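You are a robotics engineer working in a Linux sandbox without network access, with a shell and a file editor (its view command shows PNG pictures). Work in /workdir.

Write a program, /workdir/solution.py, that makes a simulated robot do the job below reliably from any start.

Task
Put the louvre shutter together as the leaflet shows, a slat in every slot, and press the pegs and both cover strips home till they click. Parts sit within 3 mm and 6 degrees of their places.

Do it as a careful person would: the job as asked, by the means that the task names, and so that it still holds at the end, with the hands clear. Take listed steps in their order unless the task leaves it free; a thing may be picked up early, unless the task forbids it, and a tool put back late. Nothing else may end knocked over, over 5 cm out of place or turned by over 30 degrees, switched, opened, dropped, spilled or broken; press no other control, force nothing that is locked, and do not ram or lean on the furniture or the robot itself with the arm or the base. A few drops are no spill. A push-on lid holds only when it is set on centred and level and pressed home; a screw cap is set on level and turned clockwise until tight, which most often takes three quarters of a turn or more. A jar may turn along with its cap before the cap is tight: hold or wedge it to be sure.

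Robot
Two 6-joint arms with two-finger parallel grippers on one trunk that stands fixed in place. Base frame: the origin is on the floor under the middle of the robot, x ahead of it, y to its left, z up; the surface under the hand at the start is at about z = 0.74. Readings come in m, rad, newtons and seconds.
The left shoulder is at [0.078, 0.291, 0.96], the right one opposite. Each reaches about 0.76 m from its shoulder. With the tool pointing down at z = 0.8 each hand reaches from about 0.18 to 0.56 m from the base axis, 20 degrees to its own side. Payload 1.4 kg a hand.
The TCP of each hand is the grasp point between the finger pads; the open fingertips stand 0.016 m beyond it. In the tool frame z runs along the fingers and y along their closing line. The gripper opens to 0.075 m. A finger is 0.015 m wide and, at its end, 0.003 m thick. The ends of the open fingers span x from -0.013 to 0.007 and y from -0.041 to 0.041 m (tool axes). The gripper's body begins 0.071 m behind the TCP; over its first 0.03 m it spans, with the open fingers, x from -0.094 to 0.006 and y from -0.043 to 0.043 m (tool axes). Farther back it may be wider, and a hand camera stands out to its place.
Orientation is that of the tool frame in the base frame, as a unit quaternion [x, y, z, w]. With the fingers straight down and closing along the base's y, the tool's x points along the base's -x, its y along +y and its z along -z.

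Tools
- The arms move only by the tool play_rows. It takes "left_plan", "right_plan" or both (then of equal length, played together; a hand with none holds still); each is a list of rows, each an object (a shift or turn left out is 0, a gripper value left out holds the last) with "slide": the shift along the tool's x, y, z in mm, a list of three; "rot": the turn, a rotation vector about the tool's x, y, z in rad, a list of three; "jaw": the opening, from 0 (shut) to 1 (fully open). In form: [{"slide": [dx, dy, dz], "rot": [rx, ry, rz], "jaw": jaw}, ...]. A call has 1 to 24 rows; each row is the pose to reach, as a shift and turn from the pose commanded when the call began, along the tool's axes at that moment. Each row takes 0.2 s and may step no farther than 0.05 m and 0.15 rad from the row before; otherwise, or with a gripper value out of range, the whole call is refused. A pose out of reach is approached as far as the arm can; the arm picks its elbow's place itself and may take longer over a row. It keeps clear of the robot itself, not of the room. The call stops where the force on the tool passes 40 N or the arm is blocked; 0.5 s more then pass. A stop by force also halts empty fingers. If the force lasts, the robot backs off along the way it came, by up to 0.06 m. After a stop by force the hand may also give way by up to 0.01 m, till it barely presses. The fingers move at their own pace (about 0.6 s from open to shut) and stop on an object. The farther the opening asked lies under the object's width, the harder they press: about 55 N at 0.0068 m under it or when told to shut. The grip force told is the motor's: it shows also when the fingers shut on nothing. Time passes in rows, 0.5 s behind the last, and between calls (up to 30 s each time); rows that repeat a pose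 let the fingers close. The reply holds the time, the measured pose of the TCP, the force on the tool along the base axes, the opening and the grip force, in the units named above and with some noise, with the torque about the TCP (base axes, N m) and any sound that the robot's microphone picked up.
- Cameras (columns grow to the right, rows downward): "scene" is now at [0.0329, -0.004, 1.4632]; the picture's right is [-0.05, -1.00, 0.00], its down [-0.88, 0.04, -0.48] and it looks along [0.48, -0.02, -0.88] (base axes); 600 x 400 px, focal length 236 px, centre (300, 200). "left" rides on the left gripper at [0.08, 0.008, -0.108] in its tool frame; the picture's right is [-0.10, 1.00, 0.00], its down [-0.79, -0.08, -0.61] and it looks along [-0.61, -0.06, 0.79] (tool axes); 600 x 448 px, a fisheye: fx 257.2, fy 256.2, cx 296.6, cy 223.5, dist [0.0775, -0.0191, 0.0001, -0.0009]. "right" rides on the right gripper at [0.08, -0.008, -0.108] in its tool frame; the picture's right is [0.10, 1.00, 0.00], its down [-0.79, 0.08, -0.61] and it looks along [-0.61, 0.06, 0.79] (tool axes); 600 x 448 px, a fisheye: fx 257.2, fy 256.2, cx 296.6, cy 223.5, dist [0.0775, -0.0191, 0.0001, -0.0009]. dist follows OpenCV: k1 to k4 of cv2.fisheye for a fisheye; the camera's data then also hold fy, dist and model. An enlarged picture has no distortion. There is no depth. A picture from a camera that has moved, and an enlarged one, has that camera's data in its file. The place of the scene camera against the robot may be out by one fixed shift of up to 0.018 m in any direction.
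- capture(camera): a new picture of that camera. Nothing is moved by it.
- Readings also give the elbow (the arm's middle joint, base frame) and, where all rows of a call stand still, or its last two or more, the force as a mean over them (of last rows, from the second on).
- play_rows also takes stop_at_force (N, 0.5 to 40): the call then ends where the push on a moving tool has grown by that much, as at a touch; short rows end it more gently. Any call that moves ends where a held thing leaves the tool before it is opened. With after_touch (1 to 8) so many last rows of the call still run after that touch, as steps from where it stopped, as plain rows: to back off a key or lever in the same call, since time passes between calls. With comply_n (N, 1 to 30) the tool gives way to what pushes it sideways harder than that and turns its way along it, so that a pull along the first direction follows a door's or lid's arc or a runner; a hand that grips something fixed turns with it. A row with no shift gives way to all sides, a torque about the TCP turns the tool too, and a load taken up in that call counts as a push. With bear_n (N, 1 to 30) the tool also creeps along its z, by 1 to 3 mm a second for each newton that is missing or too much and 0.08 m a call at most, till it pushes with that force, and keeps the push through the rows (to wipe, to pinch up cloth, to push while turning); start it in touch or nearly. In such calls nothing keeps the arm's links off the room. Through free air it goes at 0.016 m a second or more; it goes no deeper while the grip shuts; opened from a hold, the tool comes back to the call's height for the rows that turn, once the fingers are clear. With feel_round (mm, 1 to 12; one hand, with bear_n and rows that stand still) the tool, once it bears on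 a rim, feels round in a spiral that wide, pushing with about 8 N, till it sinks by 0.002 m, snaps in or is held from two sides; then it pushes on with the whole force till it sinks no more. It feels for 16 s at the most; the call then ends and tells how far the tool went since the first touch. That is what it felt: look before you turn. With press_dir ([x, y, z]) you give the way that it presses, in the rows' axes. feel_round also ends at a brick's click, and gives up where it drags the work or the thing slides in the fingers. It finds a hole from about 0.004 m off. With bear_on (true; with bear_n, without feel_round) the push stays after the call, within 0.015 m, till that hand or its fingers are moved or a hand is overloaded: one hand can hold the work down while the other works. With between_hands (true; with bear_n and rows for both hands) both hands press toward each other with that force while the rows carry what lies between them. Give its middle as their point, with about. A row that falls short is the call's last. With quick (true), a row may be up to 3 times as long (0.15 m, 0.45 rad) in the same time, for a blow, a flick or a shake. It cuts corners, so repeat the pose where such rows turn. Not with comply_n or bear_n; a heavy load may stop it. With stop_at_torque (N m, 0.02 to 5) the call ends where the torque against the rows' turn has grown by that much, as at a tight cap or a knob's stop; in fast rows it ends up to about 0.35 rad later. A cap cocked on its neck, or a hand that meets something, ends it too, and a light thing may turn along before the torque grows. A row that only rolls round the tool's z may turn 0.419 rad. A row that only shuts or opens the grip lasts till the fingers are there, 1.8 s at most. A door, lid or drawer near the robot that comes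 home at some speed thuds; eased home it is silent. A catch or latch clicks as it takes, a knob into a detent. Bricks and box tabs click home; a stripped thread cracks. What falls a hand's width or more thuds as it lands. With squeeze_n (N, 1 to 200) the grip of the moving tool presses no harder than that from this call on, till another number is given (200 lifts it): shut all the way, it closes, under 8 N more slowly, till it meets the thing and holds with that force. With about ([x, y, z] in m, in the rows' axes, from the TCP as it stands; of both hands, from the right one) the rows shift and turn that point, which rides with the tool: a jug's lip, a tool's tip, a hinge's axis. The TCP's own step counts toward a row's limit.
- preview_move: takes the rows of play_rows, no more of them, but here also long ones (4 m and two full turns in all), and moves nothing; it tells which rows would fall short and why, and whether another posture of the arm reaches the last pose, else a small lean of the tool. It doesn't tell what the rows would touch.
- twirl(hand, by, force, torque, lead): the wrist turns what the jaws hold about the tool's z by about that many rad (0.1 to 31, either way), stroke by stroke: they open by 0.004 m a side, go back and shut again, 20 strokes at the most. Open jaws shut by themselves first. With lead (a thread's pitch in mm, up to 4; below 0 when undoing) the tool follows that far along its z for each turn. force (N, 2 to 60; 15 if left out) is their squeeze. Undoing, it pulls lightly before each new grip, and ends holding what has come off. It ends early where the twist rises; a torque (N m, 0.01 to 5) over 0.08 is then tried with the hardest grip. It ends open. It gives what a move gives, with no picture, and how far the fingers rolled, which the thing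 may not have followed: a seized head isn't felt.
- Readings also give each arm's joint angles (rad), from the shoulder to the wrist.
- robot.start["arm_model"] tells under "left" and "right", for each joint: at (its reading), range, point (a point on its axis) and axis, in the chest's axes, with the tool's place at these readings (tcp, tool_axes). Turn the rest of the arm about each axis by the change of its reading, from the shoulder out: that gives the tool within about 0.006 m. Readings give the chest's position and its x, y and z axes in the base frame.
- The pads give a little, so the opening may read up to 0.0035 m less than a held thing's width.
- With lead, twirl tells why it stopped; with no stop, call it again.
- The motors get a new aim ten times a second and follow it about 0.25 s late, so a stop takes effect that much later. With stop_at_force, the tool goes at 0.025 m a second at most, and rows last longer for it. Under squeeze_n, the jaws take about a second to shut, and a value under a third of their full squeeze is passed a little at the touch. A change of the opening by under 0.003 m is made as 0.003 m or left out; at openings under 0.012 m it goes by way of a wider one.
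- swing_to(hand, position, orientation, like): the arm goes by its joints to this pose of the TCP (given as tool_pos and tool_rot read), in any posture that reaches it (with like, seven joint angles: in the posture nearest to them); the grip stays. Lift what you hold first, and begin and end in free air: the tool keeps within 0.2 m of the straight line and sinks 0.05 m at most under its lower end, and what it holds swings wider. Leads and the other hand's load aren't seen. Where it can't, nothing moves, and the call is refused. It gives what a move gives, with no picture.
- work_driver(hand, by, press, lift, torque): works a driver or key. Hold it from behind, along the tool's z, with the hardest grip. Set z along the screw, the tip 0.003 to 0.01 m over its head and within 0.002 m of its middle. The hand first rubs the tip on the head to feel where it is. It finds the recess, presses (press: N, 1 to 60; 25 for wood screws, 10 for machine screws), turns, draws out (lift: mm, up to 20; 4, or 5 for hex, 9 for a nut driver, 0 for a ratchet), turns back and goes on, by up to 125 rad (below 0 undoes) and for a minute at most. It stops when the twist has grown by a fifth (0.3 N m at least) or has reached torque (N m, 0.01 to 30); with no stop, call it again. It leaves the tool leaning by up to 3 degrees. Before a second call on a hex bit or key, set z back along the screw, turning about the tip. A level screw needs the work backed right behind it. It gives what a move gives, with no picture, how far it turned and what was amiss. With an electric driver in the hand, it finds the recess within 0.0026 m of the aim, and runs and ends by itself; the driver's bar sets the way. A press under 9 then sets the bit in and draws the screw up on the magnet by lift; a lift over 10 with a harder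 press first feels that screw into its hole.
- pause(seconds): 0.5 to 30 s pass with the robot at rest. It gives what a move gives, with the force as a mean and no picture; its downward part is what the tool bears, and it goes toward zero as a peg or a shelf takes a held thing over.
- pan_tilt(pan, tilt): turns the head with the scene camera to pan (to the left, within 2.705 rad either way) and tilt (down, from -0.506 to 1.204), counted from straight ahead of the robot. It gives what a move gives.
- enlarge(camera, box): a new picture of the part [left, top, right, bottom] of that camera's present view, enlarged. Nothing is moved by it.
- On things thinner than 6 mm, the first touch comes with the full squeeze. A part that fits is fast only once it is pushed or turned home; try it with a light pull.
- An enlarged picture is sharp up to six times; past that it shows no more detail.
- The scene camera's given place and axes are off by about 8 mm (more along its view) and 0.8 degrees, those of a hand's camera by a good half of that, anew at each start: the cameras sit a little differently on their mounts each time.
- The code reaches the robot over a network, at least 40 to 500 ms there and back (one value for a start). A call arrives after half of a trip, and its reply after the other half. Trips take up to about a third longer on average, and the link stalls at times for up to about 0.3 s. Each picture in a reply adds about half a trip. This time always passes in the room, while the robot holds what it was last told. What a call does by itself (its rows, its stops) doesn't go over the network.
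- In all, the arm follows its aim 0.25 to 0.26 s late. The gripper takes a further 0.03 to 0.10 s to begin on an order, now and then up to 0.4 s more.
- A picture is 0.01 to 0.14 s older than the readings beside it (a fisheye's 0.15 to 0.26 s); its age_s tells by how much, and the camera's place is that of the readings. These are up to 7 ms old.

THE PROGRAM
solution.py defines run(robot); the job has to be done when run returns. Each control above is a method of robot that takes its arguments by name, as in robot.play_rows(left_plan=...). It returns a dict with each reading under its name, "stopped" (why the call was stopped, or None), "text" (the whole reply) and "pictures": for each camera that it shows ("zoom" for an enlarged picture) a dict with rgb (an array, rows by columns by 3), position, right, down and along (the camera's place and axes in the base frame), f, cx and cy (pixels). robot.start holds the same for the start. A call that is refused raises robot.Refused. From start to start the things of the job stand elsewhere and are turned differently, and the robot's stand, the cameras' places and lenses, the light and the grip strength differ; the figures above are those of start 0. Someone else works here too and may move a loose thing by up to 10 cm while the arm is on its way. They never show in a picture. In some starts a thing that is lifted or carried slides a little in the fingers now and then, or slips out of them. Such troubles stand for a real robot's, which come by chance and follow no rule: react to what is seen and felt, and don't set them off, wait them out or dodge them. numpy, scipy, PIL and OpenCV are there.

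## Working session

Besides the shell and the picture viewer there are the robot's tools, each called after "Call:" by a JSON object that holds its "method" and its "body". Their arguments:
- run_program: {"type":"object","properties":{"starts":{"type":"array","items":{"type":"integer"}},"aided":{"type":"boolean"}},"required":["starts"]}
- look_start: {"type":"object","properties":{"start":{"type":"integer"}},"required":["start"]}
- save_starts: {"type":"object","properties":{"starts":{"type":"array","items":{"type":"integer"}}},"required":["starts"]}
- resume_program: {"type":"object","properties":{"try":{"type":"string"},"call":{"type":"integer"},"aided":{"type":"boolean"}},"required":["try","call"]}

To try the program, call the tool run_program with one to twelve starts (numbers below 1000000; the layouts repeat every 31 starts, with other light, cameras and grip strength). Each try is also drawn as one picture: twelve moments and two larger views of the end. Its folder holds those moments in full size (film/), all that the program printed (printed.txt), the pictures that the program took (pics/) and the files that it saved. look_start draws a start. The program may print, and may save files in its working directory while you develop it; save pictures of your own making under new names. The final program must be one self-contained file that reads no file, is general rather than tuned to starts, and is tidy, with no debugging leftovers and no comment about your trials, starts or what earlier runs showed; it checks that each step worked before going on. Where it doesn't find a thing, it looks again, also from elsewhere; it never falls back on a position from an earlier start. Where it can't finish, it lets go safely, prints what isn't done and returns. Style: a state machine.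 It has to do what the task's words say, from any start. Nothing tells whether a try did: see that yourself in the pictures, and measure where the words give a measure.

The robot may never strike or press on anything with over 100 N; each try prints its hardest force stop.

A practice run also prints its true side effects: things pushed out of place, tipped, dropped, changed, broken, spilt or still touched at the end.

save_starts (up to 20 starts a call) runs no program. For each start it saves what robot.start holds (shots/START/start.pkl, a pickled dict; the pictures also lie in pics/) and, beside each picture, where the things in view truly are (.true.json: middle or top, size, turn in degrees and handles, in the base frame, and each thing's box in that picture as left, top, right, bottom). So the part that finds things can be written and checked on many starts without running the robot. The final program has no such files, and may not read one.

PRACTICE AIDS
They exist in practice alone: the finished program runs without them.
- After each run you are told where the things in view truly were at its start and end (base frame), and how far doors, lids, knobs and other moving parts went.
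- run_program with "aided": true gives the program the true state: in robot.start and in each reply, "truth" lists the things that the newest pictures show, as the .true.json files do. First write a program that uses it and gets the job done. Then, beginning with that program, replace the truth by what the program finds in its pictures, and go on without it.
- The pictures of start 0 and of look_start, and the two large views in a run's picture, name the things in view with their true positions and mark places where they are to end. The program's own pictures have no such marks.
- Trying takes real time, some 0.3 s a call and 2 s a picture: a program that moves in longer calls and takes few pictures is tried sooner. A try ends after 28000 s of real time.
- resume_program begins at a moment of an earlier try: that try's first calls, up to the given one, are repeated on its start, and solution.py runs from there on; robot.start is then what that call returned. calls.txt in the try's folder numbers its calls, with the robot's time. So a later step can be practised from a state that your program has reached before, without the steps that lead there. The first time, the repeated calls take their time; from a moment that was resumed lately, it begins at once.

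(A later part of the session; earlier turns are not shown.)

View /tmp/a.png

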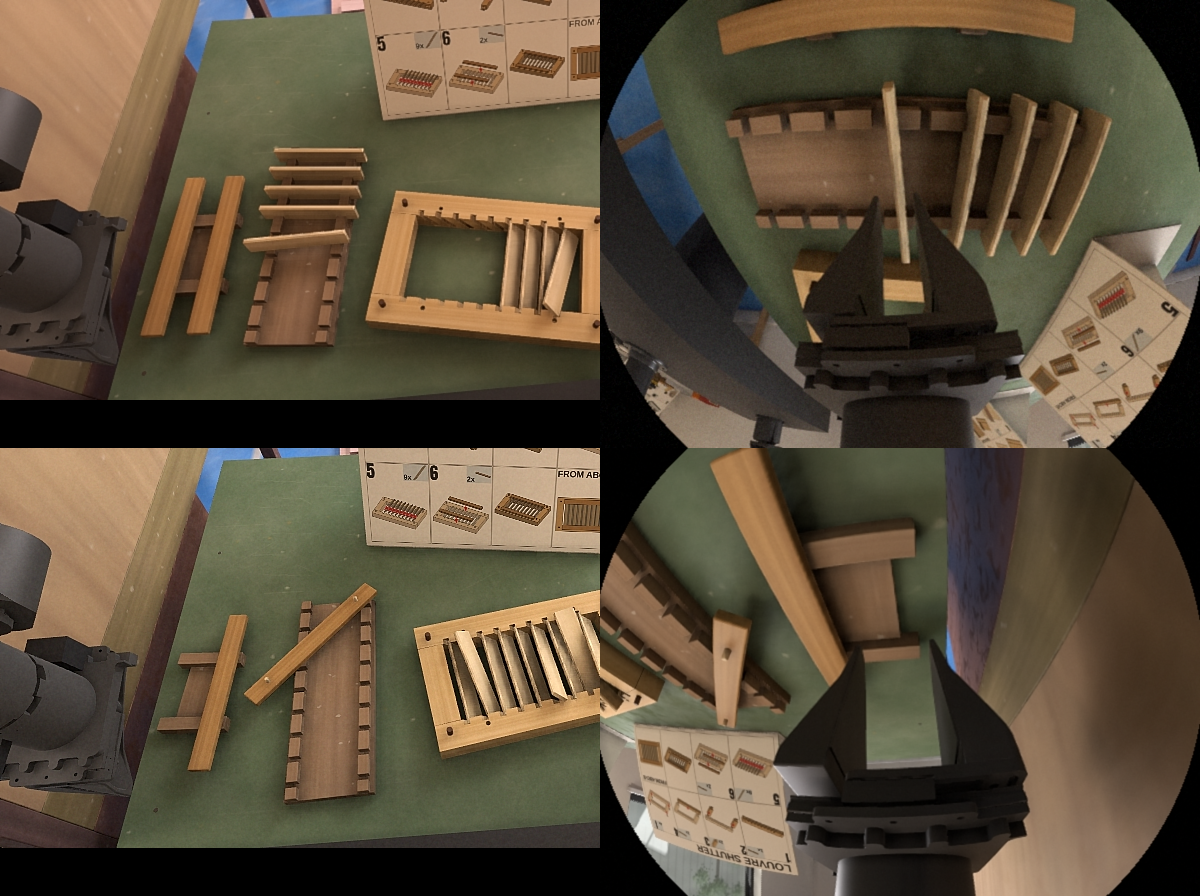

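```bash
cd /workdir; ls; wc -l src/*; cat mk.sh; cat src/a_geom.py src/b_parts.py
```

```text
__pycache__
dev
lay.py
mk.sh
mont.py
pics
runs
shots
solution.py
src
start0
  173 src/a_geom.py
  242 src/b_parts.py
  296 src/c_vision.py
   96 src/d_search.py
  147 src/e_hand.py
  171 src/f_cell.py
  138 src/g_survey.py
  287 src/h_plan.py
  302 src/i_work.py
  108 src/j_job.py
 1960 total
#!/bin/bash
# ./mk.sh            -> final;  ./mk.sh 'CFG' [scripts] -> dev
cd /workdir
if [ -z "$1" ]; then cat src/*.py | grep -v '#dbg$' > solution.py
else echo "RESUME=None; UNTIL=99; SKIP=2; BUDGET=9999; $1" > /tmp/cfg.py; shift; cat src/*.py /tmp/cfg.py dev/hooks.py "$@" > solution.py; fi
python3 -m py_compile solution.py && python3 -m pyflakes solution.py 2>/dev/null | head
"""Puts the louvre shutter together: frame, pegs, slats and cover strips.

One Gaussian belief holds the errors of both arms and all cameras and the poses of all parts.
Edge fits of the parts' models to pictures keep it up to date, and a state machine (Job) works
through the leaflet's steps, looking before and after each of them.
"""
import collections
import itertools
import re

import cv2
import numpy as np
from scipy.spatial import ConvexHull
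from scipy.spatial.transform import Rotation

MM = 0.001
TABLE = 0.74
EX, EY, EZ = np.eye(3)


class Setback(Exception):
    """A step did not go as planned; the state machine looks again and starts it anew."""


# ---------------------------------------------------------------- poses

def rot(vector):
    return cv2.Rodrigues(np.asarray(vector, float))[0]


def rotvec(T):
    return cv2.Rodrigues(np.ascontiguousarray(T[:3, :3]))[0].ravel()


def pose(R, p=(0, 0, 0)):
    T = np.eye(4)
    T[:3, :3], T[:3, 3] = R, p
    return T


def shift(x=0.0, y=0.0, z=0.0):
    return pose(np.eye(3), (x, y, z))


def turn(x=0.0, y=0.0, z=0.0):
    return pose(rot((x, y, z)))


def flat(x, y, z, yaw):
    return pose(rot((0, 0, yaw)), (x, y, z))


def yaw_of(T):
    return np.arctan2(T[1, 0] - T[0, 1], T[0, 0] + T[1, 1])


def inv(T):
    return pose(T[:3, :3].T, -T[:3, :3].T @ T[:3, 3])


def apply(T, points):
    return np.asarray(points, float) @ T[:3, :3].T + T[:3, 3]


def from_twist(d):
    return pose(rot(d[3:]), d[:3])


def twist(A, B):
    """The shift and turn from pose A to pose B, in A's axes."""
    D = inv(A) @ B
    return np.r_[D[:3, 3], rotvec(D)]


def between(A, B, share):
    return A @ from_twist(share * twist(A, B))


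def adjoint(T):
    R, p = T[:3, :3], T[:3, 3]
    A = np.zeros((6, 6))
    A[:3, :3] = A[3:, 3:] = R
    A[:3, 3:] = np.array([[0, -p[2], p[1]], [p[2], 0, -p[0]], [-p[1], p[0], 0]]) @ R
    return A


def norm(v):
    return np.linalg.norm(v, axis=-1)


def unit(v):
    return v / (norm(v)[..., None] + 1e-12)


def wrap(angle):
    return (angle + np.pi) % (2 * np.pi) - np.pi


# ---------------------------------------------------------------- arm kinematics

SIDE = {'left': 1, 'right': -1}
DOWN = pose(np.diag([-1.0, 1.0, -1.0]))
JOINT_MIN = np.array([-2.583, -1.536, 0.035, -1.536, 0.035, -2.059])
JOINT_MAX = np.array([3.019, 2.059, 3.054, 1.536, 3.107, 2.059])
STIFFNESS = np.array([80.0, 80.0, 80.0, 10.0, 10.0, 10.0])
UPPER_ARM, FOREARM, FOREARM_BEND = 0.264, np.hypot(0.245, 0.06), np.arctan2(0.06, 0.245)
WRIST, TOOL_LENGTH, TOOL_OFFSET = 0.074, 0.1663, 0.044
LINK_MASSES = ((1, 1.4, (0, 0, 0.13)), (2, 1.0, (0.12, 0, 0.05)), (3, 0.45, (0, 0, -0.04)),
               (4, 0.4, (0, 0, -0.01)), (6, 0.7, (-0.04, 0, -0.1)))


def arm_base(side):
    return np.array([0.06, 0.3 * side, 0.96])


def chain(side, q):
    """The poses of the six links and of the tool."""
    steps = (pose(rot((0, 0, -side * q[0])), arm_base(side)),
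             pose(rot((0, q[1], 0)), (0.02, 0, 0)),
             pose(rot((0, q[2] - np.pi / 2, 0)), (0, 0, UPPER_ARM)),
             pose(rot((0, q[3] - np.pi / 2, 0)), (0.245, 0, 0.06)),
             pose(rot((side * (q[4] - np.pi / 2), 0, 0)), (0, 0, -WRIST)),
             turn(z=side * q[5]),
             shift(-TOOL_OFFSET, 0, -TOOL_LENGTH) @ DOWN)
    return list(itertools.accumulate(steps, np.matmul))


def forward(side, q):
    return chain(side, q)[-1]


def joint_twists(side, links, point=(0, 0, 0)):
    """6 x 6: the speed of `point` and the turn of the tool for each joint."""
    local = (-side * EZ, EY, EY, EY, side * EX, side * EZ)
    axes = np.array([T[:3, :3] @ a for T, a in zip(links, local)])
    arms = np.asarray(point) - np.array([T[:3, 3] for T in links[:6]])
    return np.c_[np.cross(axes, arms), axes].T


def gravity_torques(side, links):
    torques = np.zeros(6)
    for link, mass, centre in LINK_MASSES:
        lift = joint_twists(side, links, apply(links[link], centre))[2]
        torques[:link + 1] -= 9.81 * mass * lift[:link + 1]
    return torques


def inverse(side, T):
    """Joint angles for tool poses (..., 4, 4); NaN where the arm is too short."""
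    x, z = T[..., :3, 0], T[..., :3, 2]
    w = T[..., :3, 3] - TOOL_OFFSET * x - TOOL_LENGTH * z - arm_base(side)
    azimuth = np.arctan2(w[..., 1], w[..., 0])
    c, s = np.cos(azimuth), np.sin(azimuth)
    roll = np.arcsin(np.clip(c * z[..., 1] - s * z[..., 0], -1, 1))
    pitch = np.arctan2(-(c * z[..., 0] + s * z[..., 1]), -z[..., 2])
    r = np.hypot(w[..., 0], w[..., 1]) - 0.02 + WRIST * np.sin(pitch)
    h = w[..., 2] + WRIST * np.cos(pitch)
    cosine = (r * r + h * h - UPPER_ARM ** 2 - FOREARM ** 2) / (2 * UPPER_ARM * FOREARM)
    bend = np.arccos(np.where(np.abs(cosine) <= 1, cosine, np.nan))
    q1 = np.arctan2(r, h) - np.arctan2(FOREARM * np.sin(bend), UPPER_ARM + FOREARM * np.cos(bend))
    q2 = bend + FOREARM_BEND
    out, across = -(c * x[..., 0] + s * x[..., 1]), s * x[..., 0] - c * x[..., 1]
    ahead = np.cos(pitch) * out + np.sin(pitch) * x[..., 2]
    up = np.sin(pitch) * out - np.cos(pitch) * x[..., 2]
    spin = np.arctan2(np.cos(roll) * across + np.sin(roll) * up, ahead)
    return np.stack([-side * azimuth, q1, q2, pitch + np.pi - q1 - q2,
                     np.pi / 2 + side * roll, side * spin], -1)


def leeway(q):
    """How far joint angles are from their limits and from a stretched elbow; below 0 if out of reach."""
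    room = np.minimum(q - JOINT_MIN, JOINT_MAX - q).min(-1)
    return np.nan_to_num(np.minimum(room, (q[..., 2] - FOREARM_BEND) / 3), nan=-1.0)


# ---------------------------------------------------------------- models of the parts

SLOT_X = -87.57 * MM + 25 * MM * np.arange(9)
SLOT_SLANT = np.radians(40)
RAIL_X, STILE_Y, PEG_Y, PIN_X, PIN_Y = 137 * MM, 78 * MM, 74 * MM, 85 * MM, 73 * MM
OPENING, FINGERTIP = 75 * MM, 16 * MM
LIGHT_ON_DARK, PALE_ON_DARK, DARK_ON_LIGHT = (1.0, -0.5, 0.0), (0.6, 0.1, 0.0), (0.0, -1.0, 0.0)


def corners(low, high):
    return np.array(list(itertools.product(*zip(low, high))), float)


def block(half, chamfer=0.0, centre=(0, 0, 0)):
    """The corners of a box, with all its edges chamfered."""
    half = np.asarray(half, float)
    sizes = [half - chamfer * (1 - axis) for axis in np.eye(3)] if chamfer else [half]
    return np.vstack([corners(-size, size) for size in sizes]) + centre


def rod(rings, centre=(0, 0, 0), sides=16):
    """The corners of an upright round rod, from (radius, height) pairs."""
    angles = np.arange(sides) * 2 * np.pi / sides
    return np.array([(r * np.cos(a), r * np.sin(a), z) for r, z in rings for a in angles]) + centre


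class Shape:
    """Convex pieces that hide things, and points on the edges that a camera sees.

    An edge point has a place, a tangent, a direction into its face, that face's normal and the
    normal of the face beyond the edge.
    """

    def __init__(self, half, colour=LIGHT_ON_DARK, step=3 * MM):
        self.half, self.colour, self.step = np.asarray(half, float), np.float32(colour), step
        self.pieces, self.vertices, self.edges = [], np.zeros((0, 3)), np.zeros((0, 5, 3))

    def rim(self):
        """Points round the middle of the shape's box."""
        along = np.linspace(-self.half[0], self.half[0], 2 + int(self.half[0] / (14 * MM)))
        return np.array([(x, y, 0) for x in along for y in (-self.half[1], self.half[1])])

    def hull(self):
        """Points along the long edges of the shape's box."""
        return np.vstack([self.rim() + side * self.half[2] * EZ for side in (-1, 1)])

    def add_edge(self, a, b, face, beyond):
        a, b = np.asarray(a, float), np.asarray(b, float)
        length, tangent = norm(b - a), unit(b - a)
        inward = np.cross(face, tangent)
        inward *= -np.sign(inward @ beyond)
        count, margin = max(3, round(length / self.step)), min(MM, length / 8)
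        places = margin + (np.arange(count) + 0.5) / count * (length - 2 * margin)
        rows = [(a + s * tangent, tangent, inward, face, beyond) for s in places]
        self.edges = np.concatenate([self.edges, rows])

    def add_piece(self, points, edges=True, shortest=2.5 * MM):
        hull = ConvexHull(points)
        self.pieces.append(np.unique(hull.equations.round(7) + 0.0, axis=0))
        self.vertices = np.vstack([self.vertices, points[hull.vertices]])
        for i, neighbours in enumerate(hull.neighbors if edges else ()):
            for k, j in enumerate(neighbours):
                a, b = points[np.delete(hull.simplices[i], k)]
                face, beyond = hull.equations[i, :3], hull.equations[j, :3]
                if face @ beyond < 0.999 and norm(b - a) > shortest:
                    self.add_edge(a, b, face, beyond)
        return self

    def add_hole(self, centre, radius):
        out = rod([(1, 0)], sides=12)
        rows = [(centre + radius * u, np.cross(EZ, u), u, EZ, -u) for u in out]
        self.edges = np.concatenate([self.edges, rows])

    def drop_edges(self, unwanted):
        self.edges = self.edges[~unwanted(*(self.edges[:, 0].T / MM))]


def stile_shape(side):
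    """The slots face -side along y and run down toward -x."""
    shape = Shape(np.array([155, 18, 16]) * MM)
    shape.add_piece(block(shape.half))
    shape.drop_edges(lambda x, y, z: (z > 15.9) & (y * side < -17.9)
                     & (np.abs(x[:, None] - SLOT_X / MM).min(1) < 5.4))
    top, mouth, back, width = 16 * MM, -18 * MM * side, -10 * MM * side, 4.4 * MM
    for x in SLOT_X:
        shape.add_edge((x - width, back, top), (x + width, back, top), EZ, -side * EY)
        for s in (-1, 1):
            shape.add_edge((x + s * width, mouth, top), (x + s * width, back, top), EZ, -s * EX)
    for s in (-1, 1):
        shape.add_hole((s * RAIL_X, (PEG_Y - STILE_Y) * side, top), 4.2 * MM)
        shape.add_hole((s * PIN_X, (PIN_Y - STILE_Y) * side, top), 3.25 * MM)
    return shape


def rail_shape():
    """Its length lies along x."""
    shape = Shape(np.array([86, 18, 16]) * MM)
    shape.add_piece(block(np.array([60, 18, 16]) * MM))
    for s in (-1, 1):
        tenon = np.vstack([block(np.array([12, 12, 5]) * MM, centre=(s * 72 * MM, 0, 0)),
                           block(np.array([13, 10, 3]) * MM, centre=(s * 73 * MM, 0, 0))])
        shape.add_piece(tenon, shortest=4 * MM)
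        shape.add_hole((s * PEG_Y, 0, 5 * MM), 4.3 * MM)
    shape.drop_edges(lambda x, y, z: (np.abs(np.abs(x) - 60) < 0.1) & (np.abs(y) < 12.1) & (np.abs(z) < 5.1))
    return shape


def slat_shape():
    """Its length lies along x and its thickness along y."""
    shape = Shape(np.array([67, 3, 16]) * MM, PALE_ON_DARK)
    return shape.add_piece(block(shape.half, 1.5 * MM))


def peg_shape():
    shape = Shape(np.array([4, 4, 20.5]) * MM, DARK_ON_LIGHT, 2 * MM)
    rings = np.array([(2.5, -20.5), (4, -16.5), (4, 20.5)]) * MM
    return shape.add_piece(rod(rings), shortest=MM)


def strip_shape():
    shape = Shape(np.array([117, 13, 5]) * MM, (1.0, -0.7, 0.0))
    return shape.add_piece(block(shape.half, 0.9 * MM))


def stand_shape(half, solid=False):
    shape = Shape(np.array(half) * MM, (1.0, -1.0, 0.0))
    return shape.add_piece(block(shape.half)) if solid else shape


FINGER_FRONT = 6 * MM
FINGER_LEVELS = np.array([(16, -4.9, 1.7), (12, -9.2, 2.4), (0, -19.4, 4.5), (-11.5, -26.4, 6.6),
                          (-20, -32, 9.9), (-40, -44, 18.5), (-66, -58, 24)]) * MM  # z, rear x, thickness


def finger_shape(side):
    """Its pad lies in the plane y = 0 and faces -side; the other axes are the tool's."""
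    shape = Shape(np.zeros(3))
    for levels in (FINGER_LEVELS[:4], FINGER_LEVELS[3:]):
        shape.add_piece(np.array([(x, side * y, z) for z, rear, thick in levels
                                  for x in (FINGER_FRONT, rear) for y in (0, thick)]), edges=False)
    return shape


def open_jaws_shape():
    """The outline of the fully open fingers, as their own camera sees it."""
    shape = Shape(np.zeros(3), DARK_ON_LIGHT, 0.7 * MM)
    for s in (-1, 1):
        pad = s * OPENING / 2
        outer = [(FINGER_FRONT, pad + s * thick, z) for z, _, thick in FINGER_LEVELS[:6]]
        rear = [(x, pad, z) for z, x, _ in FINGER_LEVELS[:5]]
        shape.add_edge((FINGER_FRONT, pad, FINGERTIP), rear[0], -s * EY, EZ)
        for line, face, beyond in ((outer, EX, s * EY), (rear, -s * EY, -EX)):
            for a, b in zip(line, line[1:]):
                shape.add_edge(a, b, face, beyond)
    return shape


def palm_shape():
    shape = Shape(np.zeros(3))
    shape.add_piece(corners((-0.094, -0.05, -0.11), (0.01, 0.05, -0.064)), edges=False)
    shape.add_piece(corners((0.0, -0.022, -0.14), (0.11, 0.022, -0.1)), edges=False)
    return shape.add_piece(corners((-0.085, -0.04, -0.2), (0.0, 0.04, -0.11)), edges=False)


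def link_shapes():
    """Rough boxes round the upper arm, the forearm and the wrist, by the number of their link."""
    boxes = {1: ((-0.04, -0.05, -0.04), (0.04, 0.05, 0.3)), 2: ((-0.04, -0.05, -0.04), (0.28, 0.05, 0.1)),
             3: ((-0.04, -0.05, -0.11), (0.08, 0.05, 0.04))}
    return {link: Shape(np.zeros(3)).add_piece(corners(*box), edges=False) for link, box in boxes.items()}


def hand_spheres():
    """Spheres round a hand, with a margin: centre, radius, and the side of the finger that carries it."""
    fingers = [(x, s * thick, z, 1.5 * MM, s) for z, rear, thick in FINGER_LEVELS[[0, 2, 4, 5]]
               for x in np.linspace(rear, FINGER_FRONT, 3) for s in (-1, 1)]
    palm = [(x, y, -0.088, 0.027, 0) for x in (-0.077, -0.011) for y in (-0.028, 0.028)]
    rest = [(0.085, 0, -0.118, 0.028, 0), (0.04, 0, -0.125, 0.02, 0),
            (-0.044, 0, -0.115, 0.05, 0), (-0.044, 0, -0.175, 0.055, 0)]
    return np.array(fingers + palm + rest)


def box_distance(points, T, half):
    d = np.abs((points - T[:3, 3]) @ T[:3, :3]) - half
    return norm(np.maximum(d, 0)) + np.minimum(d.max(-1), 0)


# ---------------------------------------------------------------- ways to hold the parts

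HALF_TURN = turn(z=np.pi)
SPHERES = hand_spheres()


class Grasps:
    """Tool poses on a part: as the fingers close (`taken`) and once the pads have squared it up (`held`).

    `turns` are the part's symmetries.
    """

    def __init__(self, shape, rows, turns):
        body = SPHERES[SPHERES[:, 4] == 0]
        rows = [row for row in rows
                if (box_distance(apply(row[0], body[:, :3]), np.eye(4), shape.half) > body[:, 3]).all()]
        self.taken, self.held, self.opening, self.roll, self.cost = map(np.array, zip(*rows))
        self.turns = np.array(turns)


def tip_grasp(x, z, pitch, roll=0.0):
    """The tool pose whose lowest fingertip corner lies at (x, z) on a part."""
    corner = 0.5 * MM + 3 * MM * np.clip(-2 * pitch, -1, 1)
    return (shift(x, 0, z + 4 * MM * abs(np.sin(pitch))) @ turn(x=roll) @ DOWN @ turn(y=pitch)
            @ shift(-corner, 0, -FINGERTIP))


def bar_grasps(shape, places, symmetric):
    rows = []
    for x, pitch, roll, flip in itertools.product(np.array(places) * MM, (0, -0.25, 0.25, -0.5, -0.7),
                                                  (0, -0.2, 0.2, -0.38, 0.38), (0,) if symmetric else (0, np.pi)):
        lean = turn(z=flip) @ shift(z=(8 + 19 * abs(roll)) * MM) @ DOWN @ turn(y=pitch)
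        rows.append((shift(x) @ turn(x=roll) @ lean, shift(x) @ lean, (48 + 20 * abs(roll)) * MM, roll,
                     70 * x * x + 1.5 * pitch * pitch + 4 * abs(roll)))
    return Grasps(shape, rows, [np.eye(4), HALF_TURN][:1 + symmetric])


def slat_grasps(shape):
    rows = [(tip_grasp(0, 5 * MM, pitch, roll), tip_grasp(0, 5 * MM, pitch), (20 + 10 * abs(roll)) * MM, roll,
             2 * abs(pitch) + 3 * abs(roll))
            for pitch in (0, -0.2, 0.2, -0.4) for roll in np.arange(-7, 8) / 10]
    return Grasps(shape, rows, [np.eye(4), HALF_TURN])


def peg_grasps(shape):
    tools = {pitch: tip_grasp(0, 12.5 * MM, pitch) for pitch in (0, -0.2, -0.35, -0.5, -0.62)}
    rows = [(T, T, 20 * MM, 0, 3 * pitch * pitch) for pitch, T in tools.items()]
    return Grasps(shape, rows, [turn(z=yaw) for yaw in np.arange(18) * np.pi / 9])


def strip_grasps(shape):
    rows = [(tip_grasp(x, -2.5 * MM, pitch),) * 2 + (38 * MM, 0, 15 * abs(x) + 2 * pitch * pitch)
            for x in np.array([0, -30, 30, -60, 60, -85, 85]) * MM for pitch in (0, -0.2, 0.2, -0.35, -0.5, -0.62)]
    return Grasps(shape, rows, [np.eye(4), HALF_TURN])
```

```bash
cd /workdir; cat src/c_vision.py
```

```text
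# ---------------------------------------------------------------- the belief

class Belief:
    """A joint Gaussian over the errors of all its members (arms, cameras, parts)."""

    def __init__(self):
        self.cov, self.members = np.zeros((0, 0)), []

    def enrol(self, member, sigma):
        member.at = slice(len(self.cov), len(self.cov) + len(sigma))
        self.cov = np.pad(self.cov, (0, len(sigma)))
        self.members.append(member)
        self.widen(member.at, sigma)

    def widen(self, at, sigma, keep=1.0):
        """Keeps a share of what is known of some errors and adds new doubt to them."""
        keep = np.broadcast_to(keep, len(sigma))
        self.cov[at] *= keep[:, None]
        self.cov[:, at] *= keep
        self.cov[at, at] += np.diag(np.square(sigma))

    def update(self, H, residual):
        """A Kalman update with measurements of unit variance."""
        gain = np.linalg.solve(H @ self.cov @ H.T + np.eye(len(H)), H @ self.cov).T
        error = gain @ residual
        self.cov = self.cov - gain @ H @ self.cov
        self.cov = (self.cov + self.cov.T) / 2
        for member in self.members:
            member.correct(error[member.at])


class Body:
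    """Something rigid, with an uncertain pose on its parent (None: the room)."""

    def __init__(self, belief, T, sigma, parent=None, shape=None, name=''):
        self.belief, self.T, self.parent, self.shape, self.name = belief, T.copy(), parent, shape, name
        belief.enrol(self, sigma)

    def world(self):
        return self.T if self.parent is None else self.parent.world() @ self.T

    def jacobian(self):
        J = np.zeros((6, len(self.belief.cov))) if self.parent is None else self.parent.jacobian()
        J[:, self.at] += adjoint(self.world())
        return J

    def correct(self, error):
        self.T = self.T @ from_twist(error)

    def put(self, parent, T, sigma):
        self.parent, self.T = parent, T.copy()
        self.belief.widen(self.at, sigma, 0.0)

    def doubt(self, sigma):
        self.belief.widen(self.at, sigma)

    def rides_on(self, other):
        return self.parent is other or (isinstance(self.parent, Body) and self.parent.rides_on(other))


def on_plane(distance, angle):
    """The doubt about something that lies flat."""
    return np.array([distance, distance, 0.1 * MM, 0.001, 0.001, angle])


class ArmModel:
    """Where a tool truly is, given the joint readings.

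    The errors are the arm's seat, joint offsets, sag under gravity and slack that changes as it moves.
    """
    SEAT, OFFSET, SAG, SLACK = (slice(6 * i, 6 * i + 6) for i in range(4))
    SLACK_SIGMA = np.array([2.0, 1.0, 1.0, 2.5, 2.5, 2.5]) * MM

    def __init__(self, belief, side, q):
        self.belief, self.side, self.error = belief, side, np.zeros(24)
        self.error[self.SAG] = np.array([0, 0.7, 1.5, 3.5, 0.5, 0]) * MM
        sigma = np.r_[15, 15, 10, 12, 12, 15, 15, 15, 20, 35, 25, 25, 0, 0.6, 1, 3, 3, 0] * MM
        belief.enrol(self, np.r_[sigma, self.SLACK_SIGMA])
        self.q = q
        self.read(q)

    def read(self, q):
        keep = np.exp(-np.abs(q - self.q) / np.array([0.02, 0.2, 0.2, 0.15, 0.1, 0.1]))
        self.error[self.SLACK] *= keep
        self.belief.widen(slice(self.at.stop - 6, self.at.stop), self.SLACK_SIGMA * np.sqrt(1 - keep ** 2), keep)
        self.q, self.load = q, gravity_torques(self.side, chain(self.side, q))
        self.correct(0.0)

    def seat(self):
        return shift(*arm_base(self.side)) @ from_twist(self.error[self.SEAT]) @ shift(*-arm_base(self.side))

    def bias(self, load):
        return self.error[self.OFFSET] + self.error[self.SAG] * load + self.error[self.SLACK]

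    def correct(self, error):
        self.error += error
        self.links = self.seat() @ np.array(chain(self.side, self.q + self.bias(self.load)))

    def world(self):
        return self.links[-1]

    def jacobian(self):
        J, joints = np.zeros((6, len(self.belief.cov))), joint_twists(self.side, self.links)
        J[:, self.at] = np.c_[adjoint(shift(*arm_base(self.side))), joints, joints * self.load, joints]
        return J

    def pose_at(self, q):
        return self.seat() @ forward(self.side, q + self.bias(self.load))

    def rough_joints(self, T):
        """The readings that go with true tool poses (..., 4, 4), with the sag as it is now."""
        return inverse(self.side, inv(self.seat()) @ T) - self.bias(self.load)

    def joints_for(self, T):
        q = inverse(self.side, inv(self.seat()) @ T)
        if np.isnan(q).any():
            raise Setback('a pose is out of reach')
        return q - self.bias(gravity_torques(self.side, chain(self.side, q - self.bias(self.load))))


# ---------------------------------------------------------------- pictures

def camera_pose(picture):
    U, _, V = np.linalg.svd(np.c_[picture['right'], picture['down'], picture['along']])
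    return pose(U @ V, picture['position'])


def sample(image, pixels):
    pixels = np.asarray(pixels, np.float32)
    return cv2.remap(image, pixels[..., 0], pixels[..., 1], cv2.INTER_LINEAR, borderMode=cv2.BORDER_REPLICATE)


class View:
    """A picture and the camera that took it."""

    def __init__(self, picture, camera):
        self.camera, self.rgb = camera, np.float32(picture['rgb'])
        self.size = np.array(self.rgb.shape[1::-1])
        self.focal = np.array([picture['f'], picture.get('fy', picture['f'])])
        self.centre = np.array([picture['cx'], picture['cy']]) - 0.5
        self.dist = picture['dist'] if picture.get('model') == 'fisheye' else None
        self.level = max(np.percentile(self.rgb[::4, ::4, 1], 70), 40) / 120

    def lens(self, points):
        """Pixels of points given in the camera's axes."""
        if self.dist is None:
            return self.centre + self.focal * points[..., :2] / np.maximum(points[..., 2:], MM)
        radius = norm(points[..., :2])
        angle = np.arctan2(radius, points[..., 2])
        bent = angle * np.polyval(np.r_[self.dist[::-1], 1], angle ** 2)
        return self.centre + self.focal * points[..., :2] * (bent / np.maximum(radius, 1e-9))[..., None]

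    def project(self, points):
        return self.lens(apply(inv(self.camera.world()), points))

    def shows(self, pixels, margin=4):
        inside = ((pixels > margin) & (pixels < self.size - 1 - margin)).all(-1)
        return inside if self.dist is None else inside & (norm(pixels - self.centre) < 1.08 * self.focal[0])

    def channel(self, colour, blur):
        return cv2.GaussianBlur(self.rgb @ colour / np.float32(self.level), (0, 0), blur)


def first_hit(eye, rays, shape, T, grow=0.0):
    """How far rays go till they enter a shape; infinite where they miss it."""
    eye, rays = apply(inv(T), eye), rays @ T[:3, :3]
    nearest = np.full(len(rays), np.inf)
    for planes in shape.pieces:
        slope = rays @ planes[:, :3].T
        reach = (grow - planes[:, 3] - planes[:, :3] @ eye) / np.where(np.abs(slope) < 1e-9, 1e-9, slope)
        enter = np.where(slope <= -1e-9, reach, -np.inf).max(1)
        leave = np.where(slope > -1e-9, reach, np.inf).min(1)
        nearest = np.where((enter < leave) & (enter > 0), np.minimum(nearest, enter), nearest)
    return nearest


class Fit:
    """The pose of a body that lays its edges on those of a picture."""
    FLOOR = np.array([0.15, 0.15, 0.15, 1.5, 1.5, 1.5]) * MM
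    CONTRAST = 6.0

    def __init__(self, view, body, others):
        self.view, self.body = view, body
        self.start = inv(view.camera.world()) @ body.world()
        self.H = adjoint(inv(body.world())) @ (body.jacobian() - view.camera.jacobian())
        self.cov = self.H @ body.belief.cov @ self.H.T + np.diag(self.FLOOR ** 2) / 100
        self.others = [(shape, inv(body.world()) @ T, grow, alike) for shape, T, grow, alike in others]
        self.image = view.channel(body.shape.colour, 0.6)
        self.offset, self.info, self.score, self.count = np.zeros(6), np.zeros((6, 6)), 0.0, 0
        self.edges = self.visible_edges(self.offset)

    def visible_edges(self, offset):
        shape, T = self.body.shape, self.start @ from_twist(offset)
        eye, up = inv(T)[:3, 3], self.body.world()[2, :3]
        place, _, _, face, beyond = shape.edges.transpose(1, 0, 2)
        rays = unit(place - eye)
        outline = (rays * beyond).sum(1) > 0.0
        lit = ((face - beyond) @ up > 0.6) & (self.body.name not in ('peg', 'strip'))
        seen = apply(T, place)
        edges = shape.edges[((rays * face).sum(1) < -0.02) & (outline | lit) & (seen[:, 2] > 0)
                            & self.view.shows(self.view.lens(seen))]
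        place, tangent, inward = edges[:, :3].transpose(1, 0, 2)
        rays, distance = unit(place - eye), norm(place - eye)
        outward = unit(np.cross(rays, tangent))
        outward *= -np.sign((outward * inward).sum(1))[:, None]
        past = unit(rays + outward * 2 / self.view.focal[0])
        keep = first_hit(eye, rays, shape, np.eye(4)) > distance - 2 * MM
        for other, U, grow, alike in self.others:
            keep &= first_hit(eye, rays, other, U, grow) > distance + grow
            if alike:
                keep &= np.isinf(first_hit(eye, past, other, U))
        return edges[keep]

    def project(self, offset):
        """Pixels of the edge points, their normals toward the face, and their change with the offset."""
        T = self.start @ from_twist(offset)
        place, tangent, inward = self.edges[:, :3].transpose(1, 0, 2)
        pixels = self.view.lens(apply(T, place))
        G = np.stack([self.view.lens(apply(T, place + 1e-5 * e)) - pixels for e in np.eye(3)], -1) / 1e-5
        normals = unit(np.einsum('nij,nj->ni', G, tangent)) @ [[0, 1], [-1, 0]]
        normals *= np.sign(np.einsum('ni,nij,nj->n', normals, G, inward))[:, None]
        return pixels, normals, np.concatenate([G, np.cross(place[:, None], G)], -1)

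    def guesses(self, count=3):
        """Likely offsets, from scoring many draws on ever sharper pictures."""
        pixels, normals, J = (a[::len(self.edges) // 150 + 1] for a in self.project(np.zeros(6)))
        values, vectors = np.linalg.eigh(self.cov)
        root = vectors * np.sqrt(np.maximum(values, 0))
        moves = (J @ root).reshape(-1, 6)
        values, vectors = np.linalg.eigh(moves.T @ moves / len(pixels))
        root, moves, spread = root @ vectors, moves @ vectors, np.sqrt(np.maximum(values, 1e-9))
        if spread.max() < 1.2:
            return [np.zeros(6)]
        random = np.random.default_rng(0)
        best, jitter = np.zeros((1, 6)), np.full(6, 1.4)
        for blur in np.geomspace(max(spread.max() / 5, 1.5), 1.2, 4):
            image = self.view.channel(self.body.shape.colour, blur)
            slopes = np.dstack(np.gradient(image)[::-1]) * np.float32(blur * 2.5 / 25)
            draws = np.vstack([best, best[np.arange(2500) % len(best)] + random.normal(size=(2500, 6)) * jitter])
            seen = sample(slopes, pixels + (draws @ moves.T).reshape(len(draws), -1, 2))
            merit = np.tanh((seen * normals).sum(-1)).mean(1) - 0.004 * (draws ** 2).sum(1)
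            draws, best = draws[np.argsort(-merit)[:600]], []
            while len(draws) and len(best) < 12:
                best.append(draws[0])
                draws = draws[norm((draws - draws[0]) * spread) > 1.5 * blur]
            best, jitter = np.array(best), np.minimum(0.8 * blur / spread, 0.8)
        return list(best[:count] @ root.T)

    def measure(self, pixels, normals, reach):
        """How far along the normals the picture's edges lie, and how strong they are."""
        steps = np.arange(-reach - 1.5, reach + 1.51, 0.5)
        line = pixels[:, None] + steps[:, None] * normals[:, None]
        along = normals[:, None] @ [[0, 1], [-1, 0]]
        profile = sum(sample(self.image, line + k * along) for k in (-1, 0, 1)) / 3
        slope, steps, rows = profile[:, 4:] - profile[:, :-4], steps[2:-2], np.arange(len(pixels))
        peak = (slope[:, 1:-1] >= slope[:, :-2]) & (slope[:, 1:-1] > slope[:, 2:])
        j = 1 + np.argmax(peak * slope[:, 1:-1] * np.exp(-0.5 * (steps[1:-1] / reach) ** 2), 1)
        a, b, c = slope[rows, j - 1], slope[rows, j], slope[rows, j + 1]
        where = steps[j] + 0.25 * np.clip((a - c) / np.minimum(a - 2 * b + c, -1e-6), -2, 2)
        return where, np.where(peak[rows, j - 1] & (b > self.CONTRAST), b, 0.0)

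    def refine(self, offset):
        prior = np.linalg.inv(self.cov)
        self.edges = self.visible_edges(offset)
        if len(self.edges) < 8:
            return 0.0, offset, np.zeros((6, 6)), np.zeros(6), self.edges
        coarse = max(1.0, 0.3 * MM * self.view.focal[0] / norm(self.start[:3, 3]))
        for reach in np.array([4, 3, 2, 2]) * coarse:
            pixels, normals, J = self.project(offset)
            J = np.einsum('ni,nij->nj', normals, J)
            where, strength = self.measure(pixels, normals, reach)
            target = where + J @ offset
            for _ in range(3):
                miss = target - J @ offset
                weight = np.minimum(strength / 20, 1) / (1 + (2.5 * miss / reach) ** 2) ** 2 * (3 / reach) ** 2
                info, pull = J.T @ (J * weight[:, None]), J.T @ (weight * target)
                offset = np.linalg.solve(info + prior, pull)
        agree = (strength > 0) * np.exp(-0.5 * ((target - J @ offset) / (0.8 * coarse)) ** 2)
        return agree.mean() - 0.002 * offset @ prior @ offset, offset, info, pull, self.edges

    def solve(self):
        if len(self.edges) >= 8:
            results = [self.refine(guess) for guess in self.guesses()]
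            self.score, self.offset, self.info, self.pull, self.edges = max(results, key=lambda r: r[0])
            self.count = len(self.edges)
        return self

    def accept(self):
        """Tells the belief what was seen, allowing for small errors that all edge points share."""
        soften = np.linalg.inv(np.eye(6) + self.info * self.FLOOR ** 2)
        info, pull = soften @ self.info, soften @ self.pull
        values, vectors = np.linalg.eigh((info + info.T) / 2)
        root, vectors = np.sqrt(values[values > 1]), vectors[:, values > 1]
        self.body.belief.update((vectors * root).T @ self.H, vectors.T @ pull / root)
```

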